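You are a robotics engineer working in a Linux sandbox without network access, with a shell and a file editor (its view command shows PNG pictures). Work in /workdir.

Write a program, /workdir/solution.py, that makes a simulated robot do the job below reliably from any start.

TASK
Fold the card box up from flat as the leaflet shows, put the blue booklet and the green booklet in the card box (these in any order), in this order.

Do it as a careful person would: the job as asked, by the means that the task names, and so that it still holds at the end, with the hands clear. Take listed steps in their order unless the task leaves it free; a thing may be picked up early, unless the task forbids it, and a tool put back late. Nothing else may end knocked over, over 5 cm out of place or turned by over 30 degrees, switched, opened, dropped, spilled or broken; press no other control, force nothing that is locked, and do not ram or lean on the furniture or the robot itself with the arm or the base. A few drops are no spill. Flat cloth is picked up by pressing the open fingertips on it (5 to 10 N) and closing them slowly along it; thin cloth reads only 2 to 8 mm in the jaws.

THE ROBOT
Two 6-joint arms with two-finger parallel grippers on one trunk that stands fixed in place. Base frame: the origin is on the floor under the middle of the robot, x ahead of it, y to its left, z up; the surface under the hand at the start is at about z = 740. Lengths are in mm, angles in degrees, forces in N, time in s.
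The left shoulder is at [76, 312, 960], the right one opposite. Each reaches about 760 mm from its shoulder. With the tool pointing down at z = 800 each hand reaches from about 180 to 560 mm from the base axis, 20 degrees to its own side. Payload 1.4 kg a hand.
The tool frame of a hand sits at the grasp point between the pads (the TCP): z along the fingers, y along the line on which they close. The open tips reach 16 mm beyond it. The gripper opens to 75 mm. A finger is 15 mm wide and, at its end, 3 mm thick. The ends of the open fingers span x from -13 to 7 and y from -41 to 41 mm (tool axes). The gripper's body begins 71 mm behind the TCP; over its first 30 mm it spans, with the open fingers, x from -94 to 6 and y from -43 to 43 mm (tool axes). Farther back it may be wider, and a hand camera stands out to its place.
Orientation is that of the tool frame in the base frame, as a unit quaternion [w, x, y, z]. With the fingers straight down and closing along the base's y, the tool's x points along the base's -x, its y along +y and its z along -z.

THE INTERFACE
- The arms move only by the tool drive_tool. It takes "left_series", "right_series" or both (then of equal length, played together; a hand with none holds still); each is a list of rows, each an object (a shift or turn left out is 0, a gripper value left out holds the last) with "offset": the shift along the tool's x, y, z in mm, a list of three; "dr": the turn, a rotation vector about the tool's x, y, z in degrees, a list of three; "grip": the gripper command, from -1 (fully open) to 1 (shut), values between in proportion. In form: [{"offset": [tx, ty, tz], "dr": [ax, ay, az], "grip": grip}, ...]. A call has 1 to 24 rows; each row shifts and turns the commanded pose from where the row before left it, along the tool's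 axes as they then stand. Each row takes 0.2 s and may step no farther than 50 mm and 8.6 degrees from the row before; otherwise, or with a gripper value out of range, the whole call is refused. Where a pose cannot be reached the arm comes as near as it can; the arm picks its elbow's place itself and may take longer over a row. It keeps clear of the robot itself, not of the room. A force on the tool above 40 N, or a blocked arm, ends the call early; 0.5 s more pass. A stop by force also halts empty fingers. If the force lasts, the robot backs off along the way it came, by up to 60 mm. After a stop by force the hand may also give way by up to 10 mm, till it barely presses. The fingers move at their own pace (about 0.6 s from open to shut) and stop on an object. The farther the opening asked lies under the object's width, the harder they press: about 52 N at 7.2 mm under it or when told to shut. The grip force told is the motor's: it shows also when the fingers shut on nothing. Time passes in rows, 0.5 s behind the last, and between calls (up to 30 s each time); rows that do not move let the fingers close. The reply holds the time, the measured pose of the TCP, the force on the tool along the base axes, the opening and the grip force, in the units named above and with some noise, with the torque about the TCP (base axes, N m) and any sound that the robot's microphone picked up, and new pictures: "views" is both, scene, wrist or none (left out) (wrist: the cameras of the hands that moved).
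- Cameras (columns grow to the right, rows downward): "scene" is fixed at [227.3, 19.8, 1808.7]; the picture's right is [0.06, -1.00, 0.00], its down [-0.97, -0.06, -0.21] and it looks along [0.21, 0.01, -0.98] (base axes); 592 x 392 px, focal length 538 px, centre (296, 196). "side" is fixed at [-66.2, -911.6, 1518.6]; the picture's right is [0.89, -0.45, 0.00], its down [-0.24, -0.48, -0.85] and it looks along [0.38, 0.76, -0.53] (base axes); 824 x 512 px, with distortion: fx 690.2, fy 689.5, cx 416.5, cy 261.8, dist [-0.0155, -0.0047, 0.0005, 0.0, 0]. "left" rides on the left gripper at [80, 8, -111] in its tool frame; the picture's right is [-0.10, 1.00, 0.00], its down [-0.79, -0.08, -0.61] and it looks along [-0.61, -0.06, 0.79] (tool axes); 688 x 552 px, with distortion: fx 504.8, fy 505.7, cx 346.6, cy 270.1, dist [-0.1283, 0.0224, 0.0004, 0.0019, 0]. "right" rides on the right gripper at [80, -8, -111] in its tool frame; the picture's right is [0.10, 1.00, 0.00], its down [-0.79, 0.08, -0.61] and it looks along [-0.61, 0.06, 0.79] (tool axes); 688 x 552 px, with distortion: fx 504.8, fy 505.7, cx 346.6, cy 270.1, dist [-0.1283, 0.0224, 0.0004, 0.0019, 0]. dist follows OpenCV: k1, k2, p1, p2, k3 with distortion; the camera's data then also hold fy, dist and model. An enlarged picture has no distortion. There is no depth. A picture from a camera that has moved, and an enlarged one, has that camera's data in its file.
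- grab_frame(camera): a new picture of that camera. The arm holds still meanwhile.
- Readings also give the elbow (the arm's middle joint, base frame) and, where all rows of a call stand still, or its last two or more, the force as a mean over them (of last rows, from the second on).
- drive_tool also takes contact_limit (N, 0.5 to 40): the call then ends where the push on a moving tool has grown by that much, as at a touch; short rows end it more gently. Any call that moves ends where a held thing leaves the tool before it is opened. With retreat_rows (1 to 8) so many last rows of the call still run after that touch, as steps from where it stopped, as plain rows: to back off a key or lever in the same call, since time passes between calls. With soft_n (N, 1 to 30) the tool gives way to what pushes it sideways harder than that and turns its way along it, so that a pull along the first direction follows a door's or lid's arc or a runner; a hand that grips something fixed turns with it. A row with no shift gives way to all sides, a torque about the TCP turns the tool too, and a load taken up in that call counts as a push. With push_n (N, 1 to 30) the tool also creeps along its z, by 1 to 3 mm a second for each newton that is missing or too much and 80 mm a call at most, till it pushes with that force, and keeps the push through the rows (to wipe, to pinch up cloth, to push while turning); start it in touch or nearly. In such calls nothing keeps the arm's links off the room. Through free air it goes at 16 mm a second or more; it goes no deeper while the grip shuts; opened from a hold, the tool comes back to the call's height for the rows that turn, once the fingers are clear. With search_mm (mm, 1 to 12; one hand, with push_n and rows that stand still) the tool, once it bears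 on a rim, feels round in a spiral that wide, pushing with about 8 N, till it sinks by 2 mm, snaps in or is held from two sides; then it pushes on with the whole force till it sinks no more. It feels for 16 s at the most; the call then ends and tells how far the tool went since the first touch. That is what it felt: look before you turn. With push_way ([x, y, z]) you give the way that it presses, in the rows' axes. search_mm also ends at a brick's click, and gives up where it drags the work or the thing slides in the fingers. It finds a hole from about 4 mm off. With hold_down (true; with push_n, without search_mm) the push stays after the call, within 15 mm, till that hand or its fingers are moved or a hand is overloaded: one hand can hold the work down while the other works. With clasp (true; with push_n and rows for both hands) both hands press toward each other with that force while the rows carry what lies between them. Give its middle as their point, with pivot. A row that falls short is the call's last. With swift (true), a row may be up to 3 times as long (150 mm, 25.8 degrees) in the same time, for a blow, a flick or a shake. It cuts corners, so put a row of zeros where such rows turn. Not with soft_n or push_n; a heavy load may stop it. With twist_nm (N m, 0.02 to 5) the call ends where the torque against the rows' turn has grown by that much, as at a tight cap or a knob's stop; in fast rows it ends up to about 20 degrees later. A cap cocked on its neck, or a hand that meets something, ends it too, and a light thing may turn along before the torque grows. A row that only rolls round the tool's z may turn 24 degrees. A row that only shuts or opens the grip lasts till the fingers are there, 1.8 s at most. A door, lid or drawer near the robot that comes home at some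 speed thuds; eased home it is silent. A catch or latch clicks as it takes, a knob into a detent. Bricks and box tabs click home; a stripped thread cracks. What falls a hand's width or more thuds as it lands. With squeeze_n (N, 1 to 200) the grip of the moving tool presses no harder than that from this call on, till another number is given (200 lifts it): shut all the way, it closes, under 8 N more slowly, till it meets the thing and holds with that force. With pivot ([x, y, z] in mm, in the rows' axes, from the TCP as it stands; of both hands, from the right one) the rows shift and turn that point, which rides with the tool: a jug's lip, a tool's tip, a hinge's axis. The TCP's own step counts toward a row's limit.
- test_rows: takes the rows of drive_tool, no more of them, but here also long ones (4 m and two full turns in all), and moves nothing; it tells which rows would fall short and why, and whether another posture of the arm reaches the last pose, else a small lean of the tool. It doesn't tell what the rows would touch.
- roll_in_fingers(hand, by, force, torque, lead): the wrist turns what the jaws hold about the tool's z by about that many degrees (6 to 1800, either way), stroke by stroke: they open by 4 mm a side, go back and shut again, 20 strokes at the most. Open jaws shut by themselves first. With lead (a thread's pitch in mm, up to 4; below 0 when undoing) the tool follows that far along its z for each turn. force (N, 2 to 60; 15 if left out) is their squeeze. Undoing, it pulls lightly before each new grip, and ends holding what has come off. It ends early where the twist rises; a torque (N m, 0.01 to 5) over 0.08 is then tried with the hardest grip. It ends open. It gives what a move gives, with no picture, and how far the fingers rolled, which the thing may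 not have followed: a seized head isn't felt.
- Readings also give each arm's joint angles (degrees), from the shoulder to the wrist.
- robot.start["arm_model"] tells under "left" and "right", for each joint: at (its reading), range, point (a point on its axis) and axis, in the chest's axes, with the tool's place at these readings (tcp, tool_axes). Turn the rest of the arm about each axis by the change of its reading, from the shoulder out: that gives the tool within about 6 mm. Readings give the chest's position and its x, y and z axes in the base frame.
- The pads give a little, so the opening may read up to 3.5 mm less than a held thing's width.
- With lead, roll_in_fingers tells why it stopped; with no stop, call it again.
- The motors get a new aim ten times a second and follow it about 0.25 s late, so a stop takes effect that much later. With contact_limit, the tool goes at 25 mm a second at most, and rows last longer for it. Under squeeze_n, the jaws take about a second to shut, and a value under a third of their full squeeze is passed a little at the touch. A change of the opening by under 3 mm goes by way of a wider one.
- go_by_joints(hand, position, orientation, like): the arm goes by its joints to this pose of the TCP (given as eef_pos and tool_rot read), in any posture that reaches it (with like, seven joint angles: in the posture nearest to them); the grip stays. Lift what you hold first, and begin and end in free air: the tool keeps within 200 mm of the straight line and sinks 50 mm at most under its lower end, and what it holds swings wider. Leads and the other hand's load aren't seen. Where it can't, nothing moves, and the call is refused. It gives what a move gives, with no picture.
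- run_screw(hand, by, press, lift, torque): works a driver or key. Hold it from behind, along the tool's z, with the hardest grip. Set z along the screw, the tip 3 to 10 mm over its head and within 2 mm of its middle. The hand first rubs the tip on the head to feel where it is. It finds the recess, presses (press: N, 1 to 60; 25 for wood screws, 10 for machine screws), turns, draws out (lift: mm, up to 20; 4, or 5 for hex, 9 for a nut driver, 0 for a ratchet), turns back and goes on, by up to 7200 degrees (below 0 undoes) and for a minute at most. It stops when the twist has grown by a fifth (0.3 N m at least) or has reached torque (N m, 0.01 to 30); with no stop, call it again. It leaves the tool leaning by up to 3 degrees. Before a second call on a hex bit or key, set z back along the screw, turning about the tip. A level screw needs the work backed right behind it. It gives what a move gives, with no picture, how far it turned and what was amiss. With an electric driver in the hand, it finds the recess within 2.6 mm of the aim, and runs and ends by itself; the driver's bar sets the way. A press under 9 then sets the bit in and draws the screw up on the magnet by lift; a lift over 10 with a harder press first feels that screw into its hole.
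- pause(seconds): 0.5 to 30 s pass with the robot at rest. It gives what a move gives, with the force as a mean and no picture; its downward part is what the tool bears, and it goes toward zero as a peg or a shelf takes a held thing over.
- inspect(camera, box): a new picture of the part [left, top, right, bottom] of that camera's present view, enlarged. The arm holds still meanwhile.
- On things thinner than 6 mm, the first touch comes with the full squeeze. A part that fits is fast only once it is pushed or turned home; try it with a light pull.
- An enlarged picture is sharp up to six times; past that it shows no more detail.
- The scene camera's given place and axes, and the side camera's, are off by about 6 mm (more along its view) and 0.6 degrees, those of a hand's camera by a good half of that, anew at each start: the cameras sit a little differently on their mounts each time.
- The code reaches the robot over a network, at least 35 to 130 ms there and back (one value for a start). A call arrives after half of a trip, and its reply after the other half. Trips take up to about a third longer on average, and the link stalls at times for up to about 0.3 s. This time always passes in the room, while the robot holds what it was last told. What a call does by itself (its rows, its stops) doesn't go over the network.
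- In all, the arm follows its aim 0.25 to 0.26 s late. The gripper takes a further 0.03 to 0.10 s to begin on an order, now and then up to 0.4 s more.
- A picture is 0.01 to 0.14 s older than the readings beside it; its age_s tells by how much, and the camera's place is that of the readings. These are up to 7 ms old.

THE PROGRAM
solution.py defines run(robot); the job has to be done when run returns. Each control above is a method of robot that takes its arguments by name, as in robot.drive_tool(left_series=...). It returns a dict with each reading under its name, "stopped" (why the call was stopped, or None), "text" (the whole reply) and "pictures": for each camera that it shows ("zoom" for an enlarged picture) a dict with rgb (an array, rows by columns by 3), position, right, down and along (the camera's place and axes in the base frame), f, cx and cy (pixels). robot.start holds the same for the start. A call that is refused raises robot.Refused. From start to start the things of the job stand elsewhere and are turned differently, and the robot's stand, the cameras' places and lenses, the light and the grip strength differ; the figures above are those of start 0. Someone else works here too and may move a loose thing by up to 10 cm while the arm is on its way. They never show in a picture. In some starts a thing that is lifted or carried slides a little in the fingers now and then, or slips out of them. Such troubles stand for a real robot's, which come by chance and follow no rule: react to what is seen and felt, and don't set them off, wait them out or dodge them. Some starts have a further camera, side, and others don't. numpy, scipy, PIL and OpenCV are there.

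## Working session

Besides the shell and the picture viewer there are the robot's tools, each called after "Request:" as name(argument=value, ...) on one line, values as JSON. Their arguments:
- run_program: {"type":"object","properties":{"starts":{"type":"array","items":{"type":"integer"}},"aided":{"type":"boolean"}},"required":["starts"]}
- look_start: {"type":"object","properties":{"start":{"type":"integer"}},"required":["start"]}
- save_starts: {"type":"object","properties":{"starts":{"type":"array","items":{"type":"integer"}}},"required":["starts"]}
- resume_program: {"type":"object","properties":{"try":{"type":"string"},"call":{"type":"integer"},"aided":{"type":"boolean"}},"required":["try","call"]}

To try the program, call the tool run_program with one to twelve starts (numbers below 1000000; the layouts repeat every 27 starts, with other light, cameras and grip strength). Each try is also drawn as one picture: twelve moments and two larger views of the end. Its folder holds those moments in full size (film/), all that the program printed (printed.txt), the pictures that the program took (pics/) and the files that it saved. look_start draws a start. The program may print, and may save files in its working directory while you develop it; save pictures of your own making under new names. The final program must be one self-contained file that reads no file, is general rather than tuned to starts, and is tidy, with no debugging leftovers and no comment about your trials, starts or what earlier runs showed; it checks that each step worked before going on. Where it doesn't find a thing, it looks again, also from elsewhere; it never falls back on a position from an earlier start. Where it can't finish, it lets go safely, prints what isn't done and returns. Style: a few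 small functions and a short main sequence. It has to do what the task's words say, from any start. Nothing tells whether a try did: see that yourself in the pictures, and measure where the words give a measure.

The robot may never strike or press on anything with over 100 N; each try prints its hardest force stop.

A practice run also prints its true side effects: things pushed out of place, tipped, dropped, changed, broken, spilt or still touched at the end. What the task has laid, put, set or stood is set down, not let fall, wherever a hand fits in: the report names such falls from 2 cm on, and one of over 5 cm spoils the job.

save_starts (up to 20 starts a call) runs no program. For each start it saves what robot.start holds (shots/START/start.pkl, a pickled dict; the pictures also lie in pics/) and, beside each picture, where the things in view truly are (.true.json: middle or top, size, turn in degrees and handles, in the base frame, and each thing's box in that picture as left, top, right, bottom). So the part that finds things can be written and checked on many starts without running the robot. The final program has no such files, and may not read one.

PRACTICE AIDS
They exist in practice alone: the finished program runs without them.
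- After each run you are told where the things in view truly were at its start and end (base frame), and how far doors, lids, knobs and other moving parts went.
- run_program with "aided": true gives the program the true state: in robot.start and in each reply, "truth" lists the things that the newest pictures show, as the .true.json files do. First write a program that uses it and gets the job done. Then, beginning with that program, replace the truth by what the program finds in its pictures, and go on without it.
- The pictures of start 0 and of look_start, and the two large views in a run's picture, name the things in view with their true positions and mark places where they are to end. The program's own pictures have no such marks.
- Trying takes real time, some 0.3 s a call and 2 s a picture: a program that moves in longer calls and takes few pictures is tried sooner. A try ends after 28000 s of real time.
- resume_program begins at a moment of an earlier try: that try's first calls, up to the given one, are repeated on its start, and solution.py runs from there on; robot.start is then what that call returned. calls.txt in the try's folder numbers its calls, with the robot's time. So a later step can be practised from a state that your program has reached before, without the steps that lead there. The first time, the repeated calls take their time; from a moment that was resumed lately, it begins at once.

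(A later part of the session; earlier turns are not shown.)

```bash
cd /workdir && cat p4.py
```

```text
# ------------------------------------------------------------------------ keeping track of the box

def park(hand):
    """Take the hand out of the scene camera's way."""
    place = hand.local(np.array([265, SIDE[hand.name] * 480, 940]))
    if np.linalg.norm(hand.where() - place) > 30:
        hand.jump(Aim(place, along(0, -SIDE[hand.name] * hand.cell.box['yaw'])))


def withdraw(hand):
    """Set down what the hand holds, let go, draw the fingers back along themselves and park."""
    way, hand.put_down = hand.put_down, []
    if way and hand.opening() > 0.8:
        with suppress(Failed):
            hand.move(*way)
    place, rot = hand.pose()
    if way or place[2] < 100:
        hand.jaws(*np.minimum(hand.opening() + np.array([13, 28]), 75).tolist())
        back = place - 60 * rot[:, 2]
        with suppress(Failed):
            hand.move(Aim(back, rot), Aim((*back[:2], max(back[2], 110)), rot), step=20)
    park(hand)


def clear(cell):
    """Withdraw both hands, a holding one last."""
    for hand in sorted(cell.hands, key=lambda hand: len(hand.put_down)):
        with suppress(Failed):
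            withdraw(hand)


def search(cell):
    """Views of the work place: from the scene camera, then from the free hands at several places."""
    yield cell.scene()
    for x, y in ((400, 180), (400, 350), (480, 280), (400, 480), (320, 280)):
        for hand in cell.hands:
            if not hand.put_down:
                hand.jump(Aim(hand.local(np.array([x, SIDE[hand.name] * y, 920])), across(0, 0)))
                view = hand.view()
                park(hand)
                yield view


def locate(cell):
    """Find the box while no hand hides it. Gives how far it is from where it was last seen."""
    last, spread = cell.box, {'x': 100, 'y': 100, 'yaw': 5, 'z': 8}
    for view in search(cell):
        fits = []
        for yaw in (0, -12, 12, -24, 24):
            if all(agreeing < 230 for _, agreeing in fits):
                box, _ = fit_box(view, {**last, 'yaw': last['yaw'] + yaw}, spread, 200)
                fits.append(fit_box(view, box, spread, 20))
        box, agreeing = max(fits, key=lambda fit: fit[1])
        if agreeing > 120:
            cell.box = {'home': box['x'], **box, 'z': 0}
            return np.hypot(box['x'] - last['x'], box['y'] - last['y'])
    raise Failed('the box is not to be seen')


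def calibrate(hand):
    """Learn the arm's errors by looking at the flat blank in several postures and by touching it."""
    cell, arm, views = hand.cell, hand.arm, []
    arm.error = np.zeros(15)

    def fit(*touches):
        if fit_arm(arm, views, cell.box, touches) < 40 or abs(arm.error / arm.ERROR_SPREAD).max() > 5:
            arm.error = np.zeros(15)
            raise Failed(f'the {hand.name} camera does not agree with the scene camera')

    x = np.clip(400 - cell.box['x'], -120, 30)
    for place, rot in (((x, 150, 110), along()), ((x - 25, 100, 60), along(45)), ((x, 110, 110), across(0, 5)),
                       ((x - 20, 60, 90), across(25)), ((x, 110, 70), across())):
        hand.move(Aim(place, rot, opening=75), step=45)
        views.append(hand.view())
        fit()
    x = np.clip(x, -40, 0)
    hand.move(Aim((x, 40, 60), across(), opening=0), Aim((x, 40, 18), across()), step=30)
    hand.move(*[Aim((x, 40, 3), across(), force=(0, 0, -5))] * 2, step=8)
    fit(arm.joints_of(hand.read()))
    hand.move(Aim((x, 40, 60), across()), Aim((x, 200, 130), across(0, 5)), step=45)
    park(hand)
    if locate(cell) > 4:
        raise Failed('the blank has moved meanwhile')


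def see(hand, spread, reach, guesses=({},)):
    """Update the box from this hand's camera. Spread says which values to fit, and how sure they are."""
    view = hand.view()
    fits = [fit_box(view, {**hand.cell.box, **guess}, spread, reach) for guess in guesses]
    box, agreeing = max(fits, key=lambda fit: fit[1] + 10 * (fit is fits[0]))
    if agreeing < 50:
        raise Failed('the box is not where it was')
    hand.cell.box = box
    return view


def look(hand, *hinges, guesses=({},)):
    """Look at the box from above this hand's end, and update its place and these hinges."""
    cell = hand.cell
    held = any(other.put_down for other in cell.hands)
    for _ in range(2):
        before = box_frame(cell.box)[0]
        hand.jump(Aim((min(0, 420 - cell.box['x']), 165, 130), across(0, 5)))
        hand.jaws(75)
        view = see(hand, {'x': 15, 'y': 15, 'yaw': 6, **dict.fromkeys(hinges, 12)}, 24 if held else 104, guesses)
        if np.linalg.norm(box_frame(cell.box)[0] - before) < 25:
            return view
    raise Failed('the box does not stay in its place')


def shift_to_reach(cell, reach, room):
    """The shift along x that brings the box within this reach, as far as this room on the board allows."""
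    x = cell.box['x']
    goal = np.clip(x, *np.add(reach, cell.hands[0].arm.error[6]))
    return np.clip(goal, *np.add(room, cell.box['home'])) - x


def shove_blank(cell):
    """Shove the blank by its two end flaps to where it lies on the board and both hands reach it well."""
    for tries_left in (3, 2, 1, 0):
        look(cell.hands[0])
        shift = shift_to_reach(cell, (350, 485), (-26, 36))
        if abs(shift) < 6 or not tries_left:
            return
        edge, way = -62 * np.sign(shift), np.sign(shift)
        at = lambda x, z, force=(0, 0, 0): Aim((x, 170, z), across(0, 15), TIP, force, 0)
        for hand in cell.hands:
            hand.jump(at(edge - 12 * way, 90))
        for step, aims in ((25, [at(edge - 12 * way, 14)]),
                           (6, [at(edge - 12 * way, 0, (0, 0, -3)), at(edge + shift, 0, (1.5 * way, 0, -3))]),
                           (15, [at(edge + shift - 8 * way, 4), at(edge + shift - 8 * way, 70)])):
            cell.move(dict.fromkeys(cell.hands, aims), step)
        cell.box['x'] += shift


# ---------------------------------------------------------------------------------- the long walls

GRIP_Y = 32                     # where a hand takes the front wall
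BACK_REST = 37                  # the angle that the back wall keeps once the blank has been tipped up
FRONT_FINGER = (5, -37.5, 16)   # tip of the open finger that is nearer the robot, in tool axes
BACK_FINGER = (5, 20, 16)       # tip of the other one, at an opening of 40


def on_wall(y, angle, reach=21, lift=0, force=(0, 0, 0), opening=None):
    """The jaws astride the front wall, which stands at this angle, their tips at this reach from its hinge."""
    c, s = cos_sin(angle)
    return Aim((-WALL_X - reach * c, y, MID + reach * s + lift), across(90 - angle), TIP, force, opening)


def on_tipped_wall(tilt, angle, shift=0, force=(0, 0, 0), opening=None, floor=0):
    """The same while the base is tipped up about the back wall's crease and drawn along by shift."""
    c, s = cos_sin(tilt)
    aim = on_wall(GRIP_Y, angle, 22, floor + 2 * WALL_X * s, force, opening)
    return aim._replace(place=np.add(aim.place, (shift + 2 * WALL_X * (1 - c), 0, 0)))


def on_edge(floor, tilt, lean, depth, push):
    """The front finger on the edge of the tipped blank, with its tip reaching past it by depth."""
    (c, s), (lean_c, lean_s), rub = cos_sin(tilt), cos_sin(lean), min(2, 0.5 + tilt / 14)
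    place = WALL_X - 171 * c + depth * lean_s, GRIP_Y, floor + 171 * s - depth * lean_c
    return Aim(place, across(lean), FRONT_FINGER, (push * c + rub * s, 0, rub * c - push * s))


def check_wall(holder):
    if not 0.8 < holder.opening() < 7:
        raise Failed('the front wall is not in the jaws')


def pin_back_wall(hand):
    """Press the flat back wall on the board, nearer its crease where it overhangs the board's edge."""
    overhang = max(0, hand.cell.box['x'] - hand.cell.box['home'] - 28)
    at = lambda z, force=(0, 0, 0): Aim((94 - overhang, 5, z), across(-overhang / 2), TIP, force, 0)
    hand.move(at(75), at(16), step=40)
    hand.move(at(3), at(3, (-3, 0, -15)), step=8)
    return at(12)


def flick_front_edge(hand):
    """Rub the blank's front edge upwards till the base stays tipped up. Gives the board's height and the tilt."""
    at = lambda x, z, force=(0, 0, 0): Aim((x, GRIP_Y, z), across(5), FRONT_FINGER, force, 75)
    for _ in range(5):
        hand.move(at(-126, 45), at(-123, 12), step=40)
        hand.move(at(-120, 0, (0, 0, -3)), step=4)
        floor = hand.where(FRONT_FINGER)[2]
        hand.move(at(-110, floor, (5.5, 0, -3)), step=5)
        hand.move(*[on_edge(floor, tilt, 5, 0, push) for tilt, push in ((8, 6), (21, 7), (36, 7))], step=50)
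        hand.move(at(-128, 100), step=30)
        see(hand, {'x': 3, 'y': 3, 'yaw': 2, 'tilt': 5}, 20, [{'tilt': tilt} for tilt in (4, 14, 24, 36)])
        tilt = hand.cell.box.pop('tilt')
        if tilt > 2:
            return floor, tilt
    raise Failed('the front edge does not come up')


def bite_front_wall(hand, floor, tilt):
    """Get a finger under the raised edge, tip the base up further and shut the jaws on the front wall."""
    height = 171 * cos_sin(tilt)[1]
    depth = min(20, height - 3)
    before = lambda z, lean: Aim((-124, GRIP_Y, z), across(lean), FRONT_FINGER)
    hand.move(before(height + 10, 5), step=30)
    hand.move(before(floor + height - depth, 8), on_edge(floor, tilt, 12, depth, 3.5), step=8)
    hand.move(*[on_edge(floor, max(t, tilt), lean, depth, 3.5) for t, lean in np.linspace((tilt, 12), (25, 25), 4)[1:]],
              step=25)
    hand.move(on_edge(floor, max(31, tilt), 29, depth / 2 + 14, 2), on_edge(floor, 35, 32, 30, 1),
              on_edge(floor, 38, 35, 32, 0))
    hand.move(*[on_tipped_wall(50, 55, opening=opening, floor=floor) for opening in (60, 40, 20, 0, 0, 0, 0)], step=40)
    check_wall(hand)
    hand.put_down = [on_tipped_wall(30, 60), on_tipped_wall(0, 75)]


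def raise_front(holder, worker):
    """Tip the blank up about the back wall's crease, take the front wall in the jaws and fold it."""
    cell = worker.cell
    shove_blank(cell)
    worker.jump(Aim((max(-110, 290 - cell.box['x']), 200, 130), across(0, 5)))
    off_wall = pin_back_wall(holder)
    floor, tilt = flick_front_edge(worker)
    bite_front_wall(worker, floor, tilt)
    at = lambda *way, force=(0, 0, 0): on_tipped_wall(*way, force=force, floor=floor)
    worker.move(at(58, 66, force=(1.7, 0, 1.1)), at(68, 76, force=(1.9, 0, 0.7)), step=12)
    cell.pause(3)
    worker.move(at(58, 64), at(46, 56))
    holder.move(off_wall, Aim((100, 40, 60), across()), Aim((50, 130, 120), across()), step=25)
    shift = shift_to_reach(cell, (378, 378), (-85, 48))
    worker.move(at(30, 60, shift / 2), at(15, 65, shift), at(0, 75, shift, force=(0, 0, -2)))
    check_wall(worker)
    cell.box.update(x=cell.box['x'] + shift, front=75, back=BACK_REST)


def steady(holder, angle, force):
    """Hold the front wall at this angle and press the box on the board with it."""
    _, y, z = holder.where()
    reach = np.clip((z - MID) / cos_sin(holder.cell.box['front'])[1], 14, 32)
    holder.put_down = [on_wall(y, angle, reach)]
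    holder.move(on_wall(y, angle, reach, force=force))
    holder.cell.box['front'] = angle
    check_wall(holder)


def take_wall(holder, worker):
    """Have the holder take the front wall, unless it has it, and the worker let go."""
    if worker.put_down:
        withdraw(worker)
    if not holder.put_down:
        look(holder, 'front', guesses=[{}, {'front': 56}, {'front': 85}])
        angle = holder.cell.box['front']
        holder.move(on_wall(GRIP_Y, angle, 80, opening=40), on_wall(GRIP_Y, angle), step=20)
        holder.jaws(25, 12, 0, 0)
        steady(holder, max(angle, 85), (0, 0, -3))


def on_back_wall(x, z, force=(0, 0, 0), y=50):
    return Aim((x, y, z), across(-8, 22), BACK_FINGER, force, 40)


def raise_back_wall(hand):
    """Draw the back wall upright by its edge, with one pad."""
    def pad(angle, depth, push):
        c, s = cos_sin(angle)
        return on_back_wall(WALL_X + 48 * c, 48 * s - depth, (-push, 0, 0.4 * push * c))

    rest = np.clip(hand.cell.box['back'], BACK_REST, 85)
    c, s = cos_sin(rest)
    hand.move(on_back_wall(74 + 48 * c, 75), on_back_wall(74 + 48 * c, 48 * s - 12), step=25)
    hand.move(*[pad(*point) for point in np.linspace((rest, 8, 1.5), (85, 13, 4.5), 5)], step=12)


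def press_back_wall(holder, worker):
    """Push the raised back wall over onto the base and press it there, so that it springs back to upright."""
    hinge = WALL_X - holder.where()[0]  # from the holder, which goes along when the box is pushed

    def tip(angle, radius, push, force=None):
        c, s = cos_sin(angle)
        return on_back_wall(holder.where()[0] + hinge + radius * c, MID + radius * s, force or (-push * s, 0, push * c))

    def polar():
        x, _, z = worker.where(BACK_FINGER) - (holder.where()[0] + hinge, 0, MID)
        return np.degrees(np.arctan2(z, x)) % 360, np.hypot(x, z)

    push, radius, (angle, now) = 4, 33, polar()
    for _ in range(22):
        if angle > 150 or push > (9 if angle > 122 else 12):
            break
        goal = angle + 11
        worker.move(tip(goal, radius, push))
        angle, now = polar()
        push, radius = max(2, push + 0.127 * (goal - angle)), np.clip(radius + (33 - now) / 2, 26, 40)
    for force in (14, 19, 23):
        if 122 < angle < 157:  # folded further, it would lean in and jam its ears
            worker.move(tip(angle + 3, 34, 0, (-4, 0, -force)), step=6)
            angle, _ = polar()
    worker.cell.pause(4)
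    worker.move(*[tip(min(back, angle), 33, push) for back, push in ((150, 5), (120, 2), (90, 0))],
                on_back_wall(78, 35), on_back_wall(78, 75), on_back_wall(50, 120, y=150))
    if angle < 143:
        raise Failed('the back wall did not go over')


def fold_back_wall(holder, worker):
    cell = worker.cell
    take_wall(holder, worker)
    steady(holder, 98, (0, 0, -3))
    cell.pause(2)
    look(worker, 'front', 'back', guesses=[{}, {'back': 62}, {'back': 85}])
    steady(holder, 85, (1, 0, -12))  # the front crease then holds the base down
    raise_back_wall(worker)
    steady(holder, 65, (2, 0, -12))  # out of the worker's way
    press_back_wall(holder, worker)
    upright = {'back': 89, 'left back ear': -20, 'right back ear': -20}
    look(worker, 'front', 'back', guesses=[upright, {'back': 62}, {'back': BACK_REST}])
    if cell.box['back'] < 76:
        raise Failed('the back wall does not stay up')
    cell.box.update(upright)


# ---------------------------------------------------------------------------------------- the ends

def fold_ear(hand, wall, rest):
    """Sweep an ear round with one finger, then pinch it against its wall, so that it rests square."""
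    sx, rot = WALL[wall], across(0, 32)

    def sweep(angle, z=20):
        (c, s), push = cos_sin(angle), np.interp(angle, (-30, 0, 45, 135), (0, 3.5, 3.5, 0))
        x, y = 65 - 40 * s + 9 * c, EAR_Y + 40 * c + 9 * s
        opening = np.clip(98 - x, 4, 56) if wall == 'back' else 56  # the leaflet stands behind the box
        return Aim((sx * x, y, z), rot, (-2, -sx * opening / 2, 16), (-sx * push * c, -push * s, 0), opening)

    def astride(x, z, opening):
        return Aim((sx * x, 62, z), rot, (-2, 0, 16), opening=opening)

    first = min(rest - 20, -45 if wall == 'back' else -20)
    hand.move(sweep(first, 75), sweep(first), step=25)
    hand.move(*[sweep(angle) for angle in np.linspace(first, 120, 11)[1:]], astride(60, 22, 56), step=12)
    hand.jaws(40, 25, 15, 15)
    hand.cell.pause(1)
    hand.move(*[astride(64 - opening / 2, 22, opening) for opening in (20, 35, 45)],
              astride(39, 30, 45), astride(50, 80, 45))


def fold_ears(hand):
    """Fold in both ears at this hand's end, again where one is not seen to stand square."""
    cell, ears = hand.cell, {wall: f'{hand.name} {wall} ear' for wall in ('back', 'front')}
    for tries_left in (3, 2, 1, 0):
        view = look(hand)
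        rests = {wall: min(measure_hinge(view, cell.box, ear, range(-60, 120, 3)), cell.box.get(ear, 0) + 10)
                 for wall, ear in ears.items()}
        if min(rests.values()) > 68:
            return
        for wall, rest in rests.items():
            if rest <= 68 and tries_left:
                fold_ear(hand, wall, rest)
                cell.box[ears[wall]] = 88
    raise Failed(f'the ears of the {hand.name} end do not stay in')


def on_flap(y, z, lean, opening=0, finger=-1, push=0, press=0):
    """The inner (-1) or the outer (1) finger's tip at the box's end, pushing inwards and pressing down."""
    return Aim((-25, y, z), along(lean), (0, finger * opening / 2, 16), (0, -push, -press), opening)


def flap_angles(end, outer, top, inner):
    return {f'{end} outer': outer, f'{end} top': top, f'{end} inner': inner}


def follow(holder, grip):
    """Note how far the box has been pushed along with the hand that holds it at this y."""
    check_wall(holder)
    holder.cell.box['y'] += SIDE[holder.name] * (holder.where()[1] - grip)


def sweep_flap(holder, worker, grip, span):
    """Lift the box, get a finger under the end flap and sweep it up and over the ears, with the jaws at this span."""
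    worker.jump(on_flap(170, 120, 10))
    worker.move(on_flap(170, 110, 10), on_flap(214, 80, 45), on_flap(216, 36, 45), step=30)
    holder.move(on_wall(grip, 66, lift=60))
    check_wall(holder)
    worker.move(on_flap(210, 30, 45), on_flap(180, 28, 45))
    worker.cell.move({holder: [on_wall(grip, 84), on_wall(grip, 84, force=(0, 0, -6))],
                      worker: [on_flap(176, 28, 45), on_flap(173, 29, 45, push=0.5, press=-1)]})
    steady(holder, 84, (0, 0, -10))
    follow(holder, grip)
    worker.move(on_flap(165, 43, 45, push=1, press=-1), on_flap(152, 59, 45, push=1, press=-1),
                on_flap(135, 72, 45, push=1.5, press=-0.5))
    worker.cell.box.update(flap_angles(worker.name, 50, 10, 5))
    worker.move(*[on_flap(135, 72, 45, opening, push=1.5) for opening in (span / 2, span, span, span)])
    worker.move(on_flap(115, 81, 45, span, push=2), on_flap(96, 83, 45, span, push=2.5))
    steady(holder, 90, (0, -2, -12))
    for aim in on_flap(78, 82, 45, span, push=2.5, press=1), on_flap(65, 71, 43, span, push=2, press=3):
        follow(holder, grip)
        worker.move(aim)


def crease_flap(holder, worker, grip):
    """Prop the flap's outer wall with one finger, and fold the rest of it over with the other."""
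    for z, opening, press in ((33, 42, 4), (33, 34, 6), (33, 27, 9), (30, 24, 12)):
        follow(holder, grip)
        aim = on_flap(96, z, 45, opening, 1, 3, press)
        worker.move(aim, aim)
        if worker.where(aim.tip)[2] < 15:
            raise Failed('the finger has slid off the flap')
    worker.cell.pause(2)
    follow(holder, grip)


def on_end(y, z, lean, opening=None, press=0):
    """The jaws astride the end wall, with their grasp point at this place."""
    return Aim((-25, y, z), along(lean), (0, 0, 0), (0, 0, -press), opening)


def roll_flap_in(hand):
    """Roll the flap's inner wall down, till the jaws stand astride both of its walls."""
    hand.move(on_flap(96, 30, 40, 30, 1, 2, 8), on_flap(96, 30, 30, 40, 1, 2, 5), on_flap(96, 28, 20, 42, 1, 2, 4),
              on_flap(96, 26, 10, 38, 1, 1, 4))
    hand.move(on_end(81, 36, 0, 31, 3), on_end(83, 26, -2, 26, 5))
    hand.move(on_end(87, 26, -2, press=3))


def seat_tabs(holder, worker, grip):
    """Pinch the end's two walls together and rock their tabs into the slots; again higher up if they do not click."""
    cell = worker.cell
    for height in (36, 40, 44):
        worker.jaws(*[0] * 8, squeeze=32)
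        if not 5.5 < worker.opening() < 18:
            raise Failed('the end wall is not in the jaws')
        for lean in (-8, -14):
            if cell.clicks < TABS:
                worker.move(on_end(90, worker.where((0, 0, 0))[2], lean, press=10))
        worker.move(Aim(*worker.pose()))
        worker.jaws(22, 22)
        follow(holder, grip)
        worker.move(on_end(88, height, 0))
        if cell.clicks >= TABS:
            break
    worker.move(on_end(88, 100, 0))


def press_ridge(hand, x):
    """Press the top of the end wall with the back of a finger till its tabs have clicked."""
    at = lambda z, press=0: Aim((x, 86, z), along(55), (0, 8, 0), (0, 0, -press), 0)
    hand.jump(at(105))
    hand.move(at(62), step=25)
    for press in (4, 10, 16, 22):
        if hand.cell.clicks < TABS and hand.where((0, 8, 0))[2] > 44:
            hand.move(at(52, press), at(52, press), step=10)
    hand.move(at(56), at(105), step=20)


def fold_end(holder, worker):
    cell, end = worker.cell, worker.name
    take_wall(holder, worker)
    steady(holder, 89, (0, 0, -8))
    again = f'{end} outer' in cell.box
    if again:  # the flap has been up before, and hides the ears
        shapes = (50, 10, 5), (75, 15, 5), (55, 55, 10), (90, 80, 100)
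        look(worker, f'{end} outer', f'{end} top', guesses=[flap_angles(end, *shape) for shape in shapes])
    else:
        fold_ears(worker)
    grip = holder.where()[1]
    sweep_flap(holder, worker, grip, 72 if again else 50)  # the outer finger has to pass under a creased flap
    crease_flap(holder, worker, grip)
    roll_flap_in(worker)
    seat_tabs(holder, worker, grip)
    for x in (-10, 25):
        if cell.clicks < TABS:
            follow(holder, grip)
            press_ridge(worker, x)


def close_end(holder, worker):
    """Close the worker's end of the box. It is locked once its tabs have been heard to click."""
    cell = worker.cell
    if cell.clicks < TABS:
        fold_end(holder, worker)
    if cell.clicks < TABS:
        raise Failed('its tabs have not clicked')
    cell.box.update(flap_angles(worker.name, 90, 80, 100))
    cell.clicks = 0


# ------------------------------------------------------------------------------------ the booklets

def find_booklet(cell, colour):
    """The middle of the booklet's top, and the direction of its short side."""
    for view in search(cell):
        near = box_frame(cell.box)[0]
        top = find_cover(view, colour, near, 520) or find_pages(view, near)
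        if top:
            return top
    raise Failed(f'the {colour} booklet is not to be seen')


def stands_on_edge(top):
    return top[0][2] > BOARD_Z + BOOKLET[2]


def outside_by(place):
    """How far a place in the box's frame lies outside its walls."""
    return max(abs(place[0]) - WALL_X, abs(place[1]) - END_Y)


def at_booklet(hand, top, z, back=0):
    """The jaws astride a booklet's short side, their tips at this height."""
    yaw = (SIDE[hand.name] * (top[1] - hand.cell.box['yaw'])) % 180 - 90
    place = hand.local(top[0]) * (1, 1, 0) + turn(0, 0, yaw) @ (-back, 0, z)
    if outside_by(place) < 0 and z > 32 and not stands_on_edge(top):
        place[1] = np.clip(place[1], -39, 39)  # so that the open fingers pass the rim
    return Aim(place, along(0, yaw), (0, 0, 16))


def check_booklet(hand, width=BOOKLET[1]):
    if abs(hand.opening() - width) > 6:
        raise Failed('the booklet is not in the jaws')


def lower(hand, aim, step, slack):
    """Go down to an aim, and make sure that nothing holds the hand up. Gives the height reached."""
    hand.move(aim, step=step)
    height = hand.where(aim.tip)[2]
    if height > aim.place[2] + slack:
        raise Failed('something is in the way')
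    return height


def lay_flat(hand, pages):
    """Take a booklet that stands on edge to a free place beside the box, and lean it over there."""
    at = lambda z, lean: Aim((0, 215, z), along(lean), (0, 0, 16))
    hand.jaws(40)
    hand.jump(at_booklet(hand, pages, 110))
    hand.move(at_booklet(hand, pages, 70))
    height = lower(hand, at_booklet(hand, pages, 40), 7, 14)
    hand.move(at_booklet(hand, pages, height + 1))
    hand.jaws(*[0] * 6, squeeze=35)
    check_booklet(hand, BOOKLET[2])
    hand.put_down = [at_booklet(hand, pages, height + 65), at(height + 65, 0), at(height + 10, 40),
                     at(0.77 * height + 7, 40)]  # where its lower edge meets the board
    withdraw(hand)


def draw_box_away(hand):
    """Hook the shut fingers into the box and draw it away from this hand's side."""
    at = lambda y, z: Aim((0, y, z), along(), (0, 0, 16), opening=0)
    hand.jump(at(-60, 100))
    hand.move(at(-60, 70), at(-60, 70))
    lower(hand, at(-60, 34), 10, 9)
    hand.move(at(-125, 34), at(-115, 34), at(-115, 100), step=10)


def free_booklet(hand, top):
    """Make sure that the booklet lies flat and that the fingers have room beside it."""
    if stands_on_edge(top):
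        lay_flat(hand, top)
        raise Failed('it stood on edge')
    aim = at_booklet(hand, top, 0)
    fingers = [aim.place + aim.rot @ (x, y, 0) for x in (-13, 7) for y in (-43, 43)]
    if outside_by(aim.place) > 0 and min(map(outside_by, fingers)) < 6:
        draw_box_away(hand)
        raise Failed('it lay too near the box')


def sight_cover(hand, colour, last):
    """Find the booklet with the hand's camera: from where the hand is, or else from farther off."""
    for elsewhere in (125, 45), (160, 10), None:
        cover = find_cover(hand.view(), colour, last[0], 130)
        if cover:
            return cover
        if elsewhere:
            hand.move(at_booklet(hand, last, *elsewhere), step=30)
    raise Failed(f'the {colour} booklet is not where it was')


def pick_booklet(hand, colour, cover):
    hand.jaws(75)
    hand.jump(at_booklet(hand, cover, 100, 15))
    for _ in range(2):
        cover = sight_cover(hand, colour, cover)
        hand.move(at_booklet(hand, cover, 64), step=20)
    lower(hand, at_booklet(hand, cover, 35), 15, 9)
    hand.move(at_booklet(hand, cover, 31))
    floor = lower(hand, at_booklet(hand, cover, -10), 7, 21)
    hand.move(at_booklet(hand, cover, floor + 4))
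    hand.jaws(*[0] * 6, squeeze=35)
    check_booklet(hand)
    hand.put_down = [at_booklet(hand, cover, z) for z in (76, floor + 4)]


def lay_booklet(hand, y):
    """Lift the booklet over the wall and set it down at this place along the box."""
    at = lambda z, back=0: Aim((-back, y, z), along(), (0, 0, 16))
    hand.move(hand.put_down[0], step=20)
    check_booklet(hand)
    hand.move(at(76), step=25)
    check_booklet(hand)
    hand.put_down.insert(0, at(76))
    lower(hand, at(28), 15, 14)
    hand.move(at(5), step=6)
    check_booklet(hand)
    hand.put_down = []
    hand.jaws(*[min(hand.opening() + 8, 75)] * 2)
    hand.move(at(70), at(100, 15), step=20)


def lies_in_box(cell, top):
    return outside_by(cell.hands[0].local(top[0])) < -25 and not stands_on_edge(top)


def put_in(cell, colour, side):
    """Lay this booklet in the box's half on this side."""
    clear(cell)
    locate(cell)
    top = find_booklet(cell, colour)
    if lies_in_box(cell, top):
        if colour in cell.laid:
            return
        cell.laid.add(colour)  # it has slipped in, and is taken up once more to be set down
    hand = max(cell.hands, key=lambda hand: hand.local(top[0])[1])
    free_booklet(hand, top)
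    pick_booklet(hand, colour, top)
    lay_booklet(hand, 36 * SIDE[side] * SIDE[hand.name])
    cell.laid.add(colour)
    park(hand)
    locate(cell)
    if not lies_in_box(cell, find_booklet(cell, colour)):
        raise Failed(f'the {colour} booklet does not lie in the box')


# ----------------------------------------------------------------------------------------- the job

def attempt(cell, name, step):
    """Try a step till it works. After a failure the hands let go, and the box is found anew."""
    for number in range(6):
        try:
            if number or 'home' not in cell.box:
                locate(cell)
            step()
            return True
        except Failed as failure:
            print(f'Trying to {name}: {failure}')
            clear(cell)
    return False


def run(robot):
    cell = Cell(robot)
    left, right = cell.hands
    steps = [('calibrate the right arm', lambda: calibrate(right)),
             ('calibrate the left arm', lambda: calibrate(left)),
             ('fold the front wall', lambda: raise_front(left, right)),
             ('fold the back wall', lambda: fold_back_wall(right, left)),
             ('close the left end', lambda: close_end(right, left)),
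             ('close the right end', lambda: close_end(left, right)),
             ('put the blue booklet in', lambda: put_in(cell, 'blue', 'left')),
             ('put the green booklet in', lambda: put_in(cell, 'green', 'right'))]
    for hand in cell.hands:
        with suppress(Failed):
            park(hand)
    while steps and attempt(cell, *steps[0]):
        del steps[0]
    if steps:
        print('Not done:', ', '.join(name for name, _ in steps))
```

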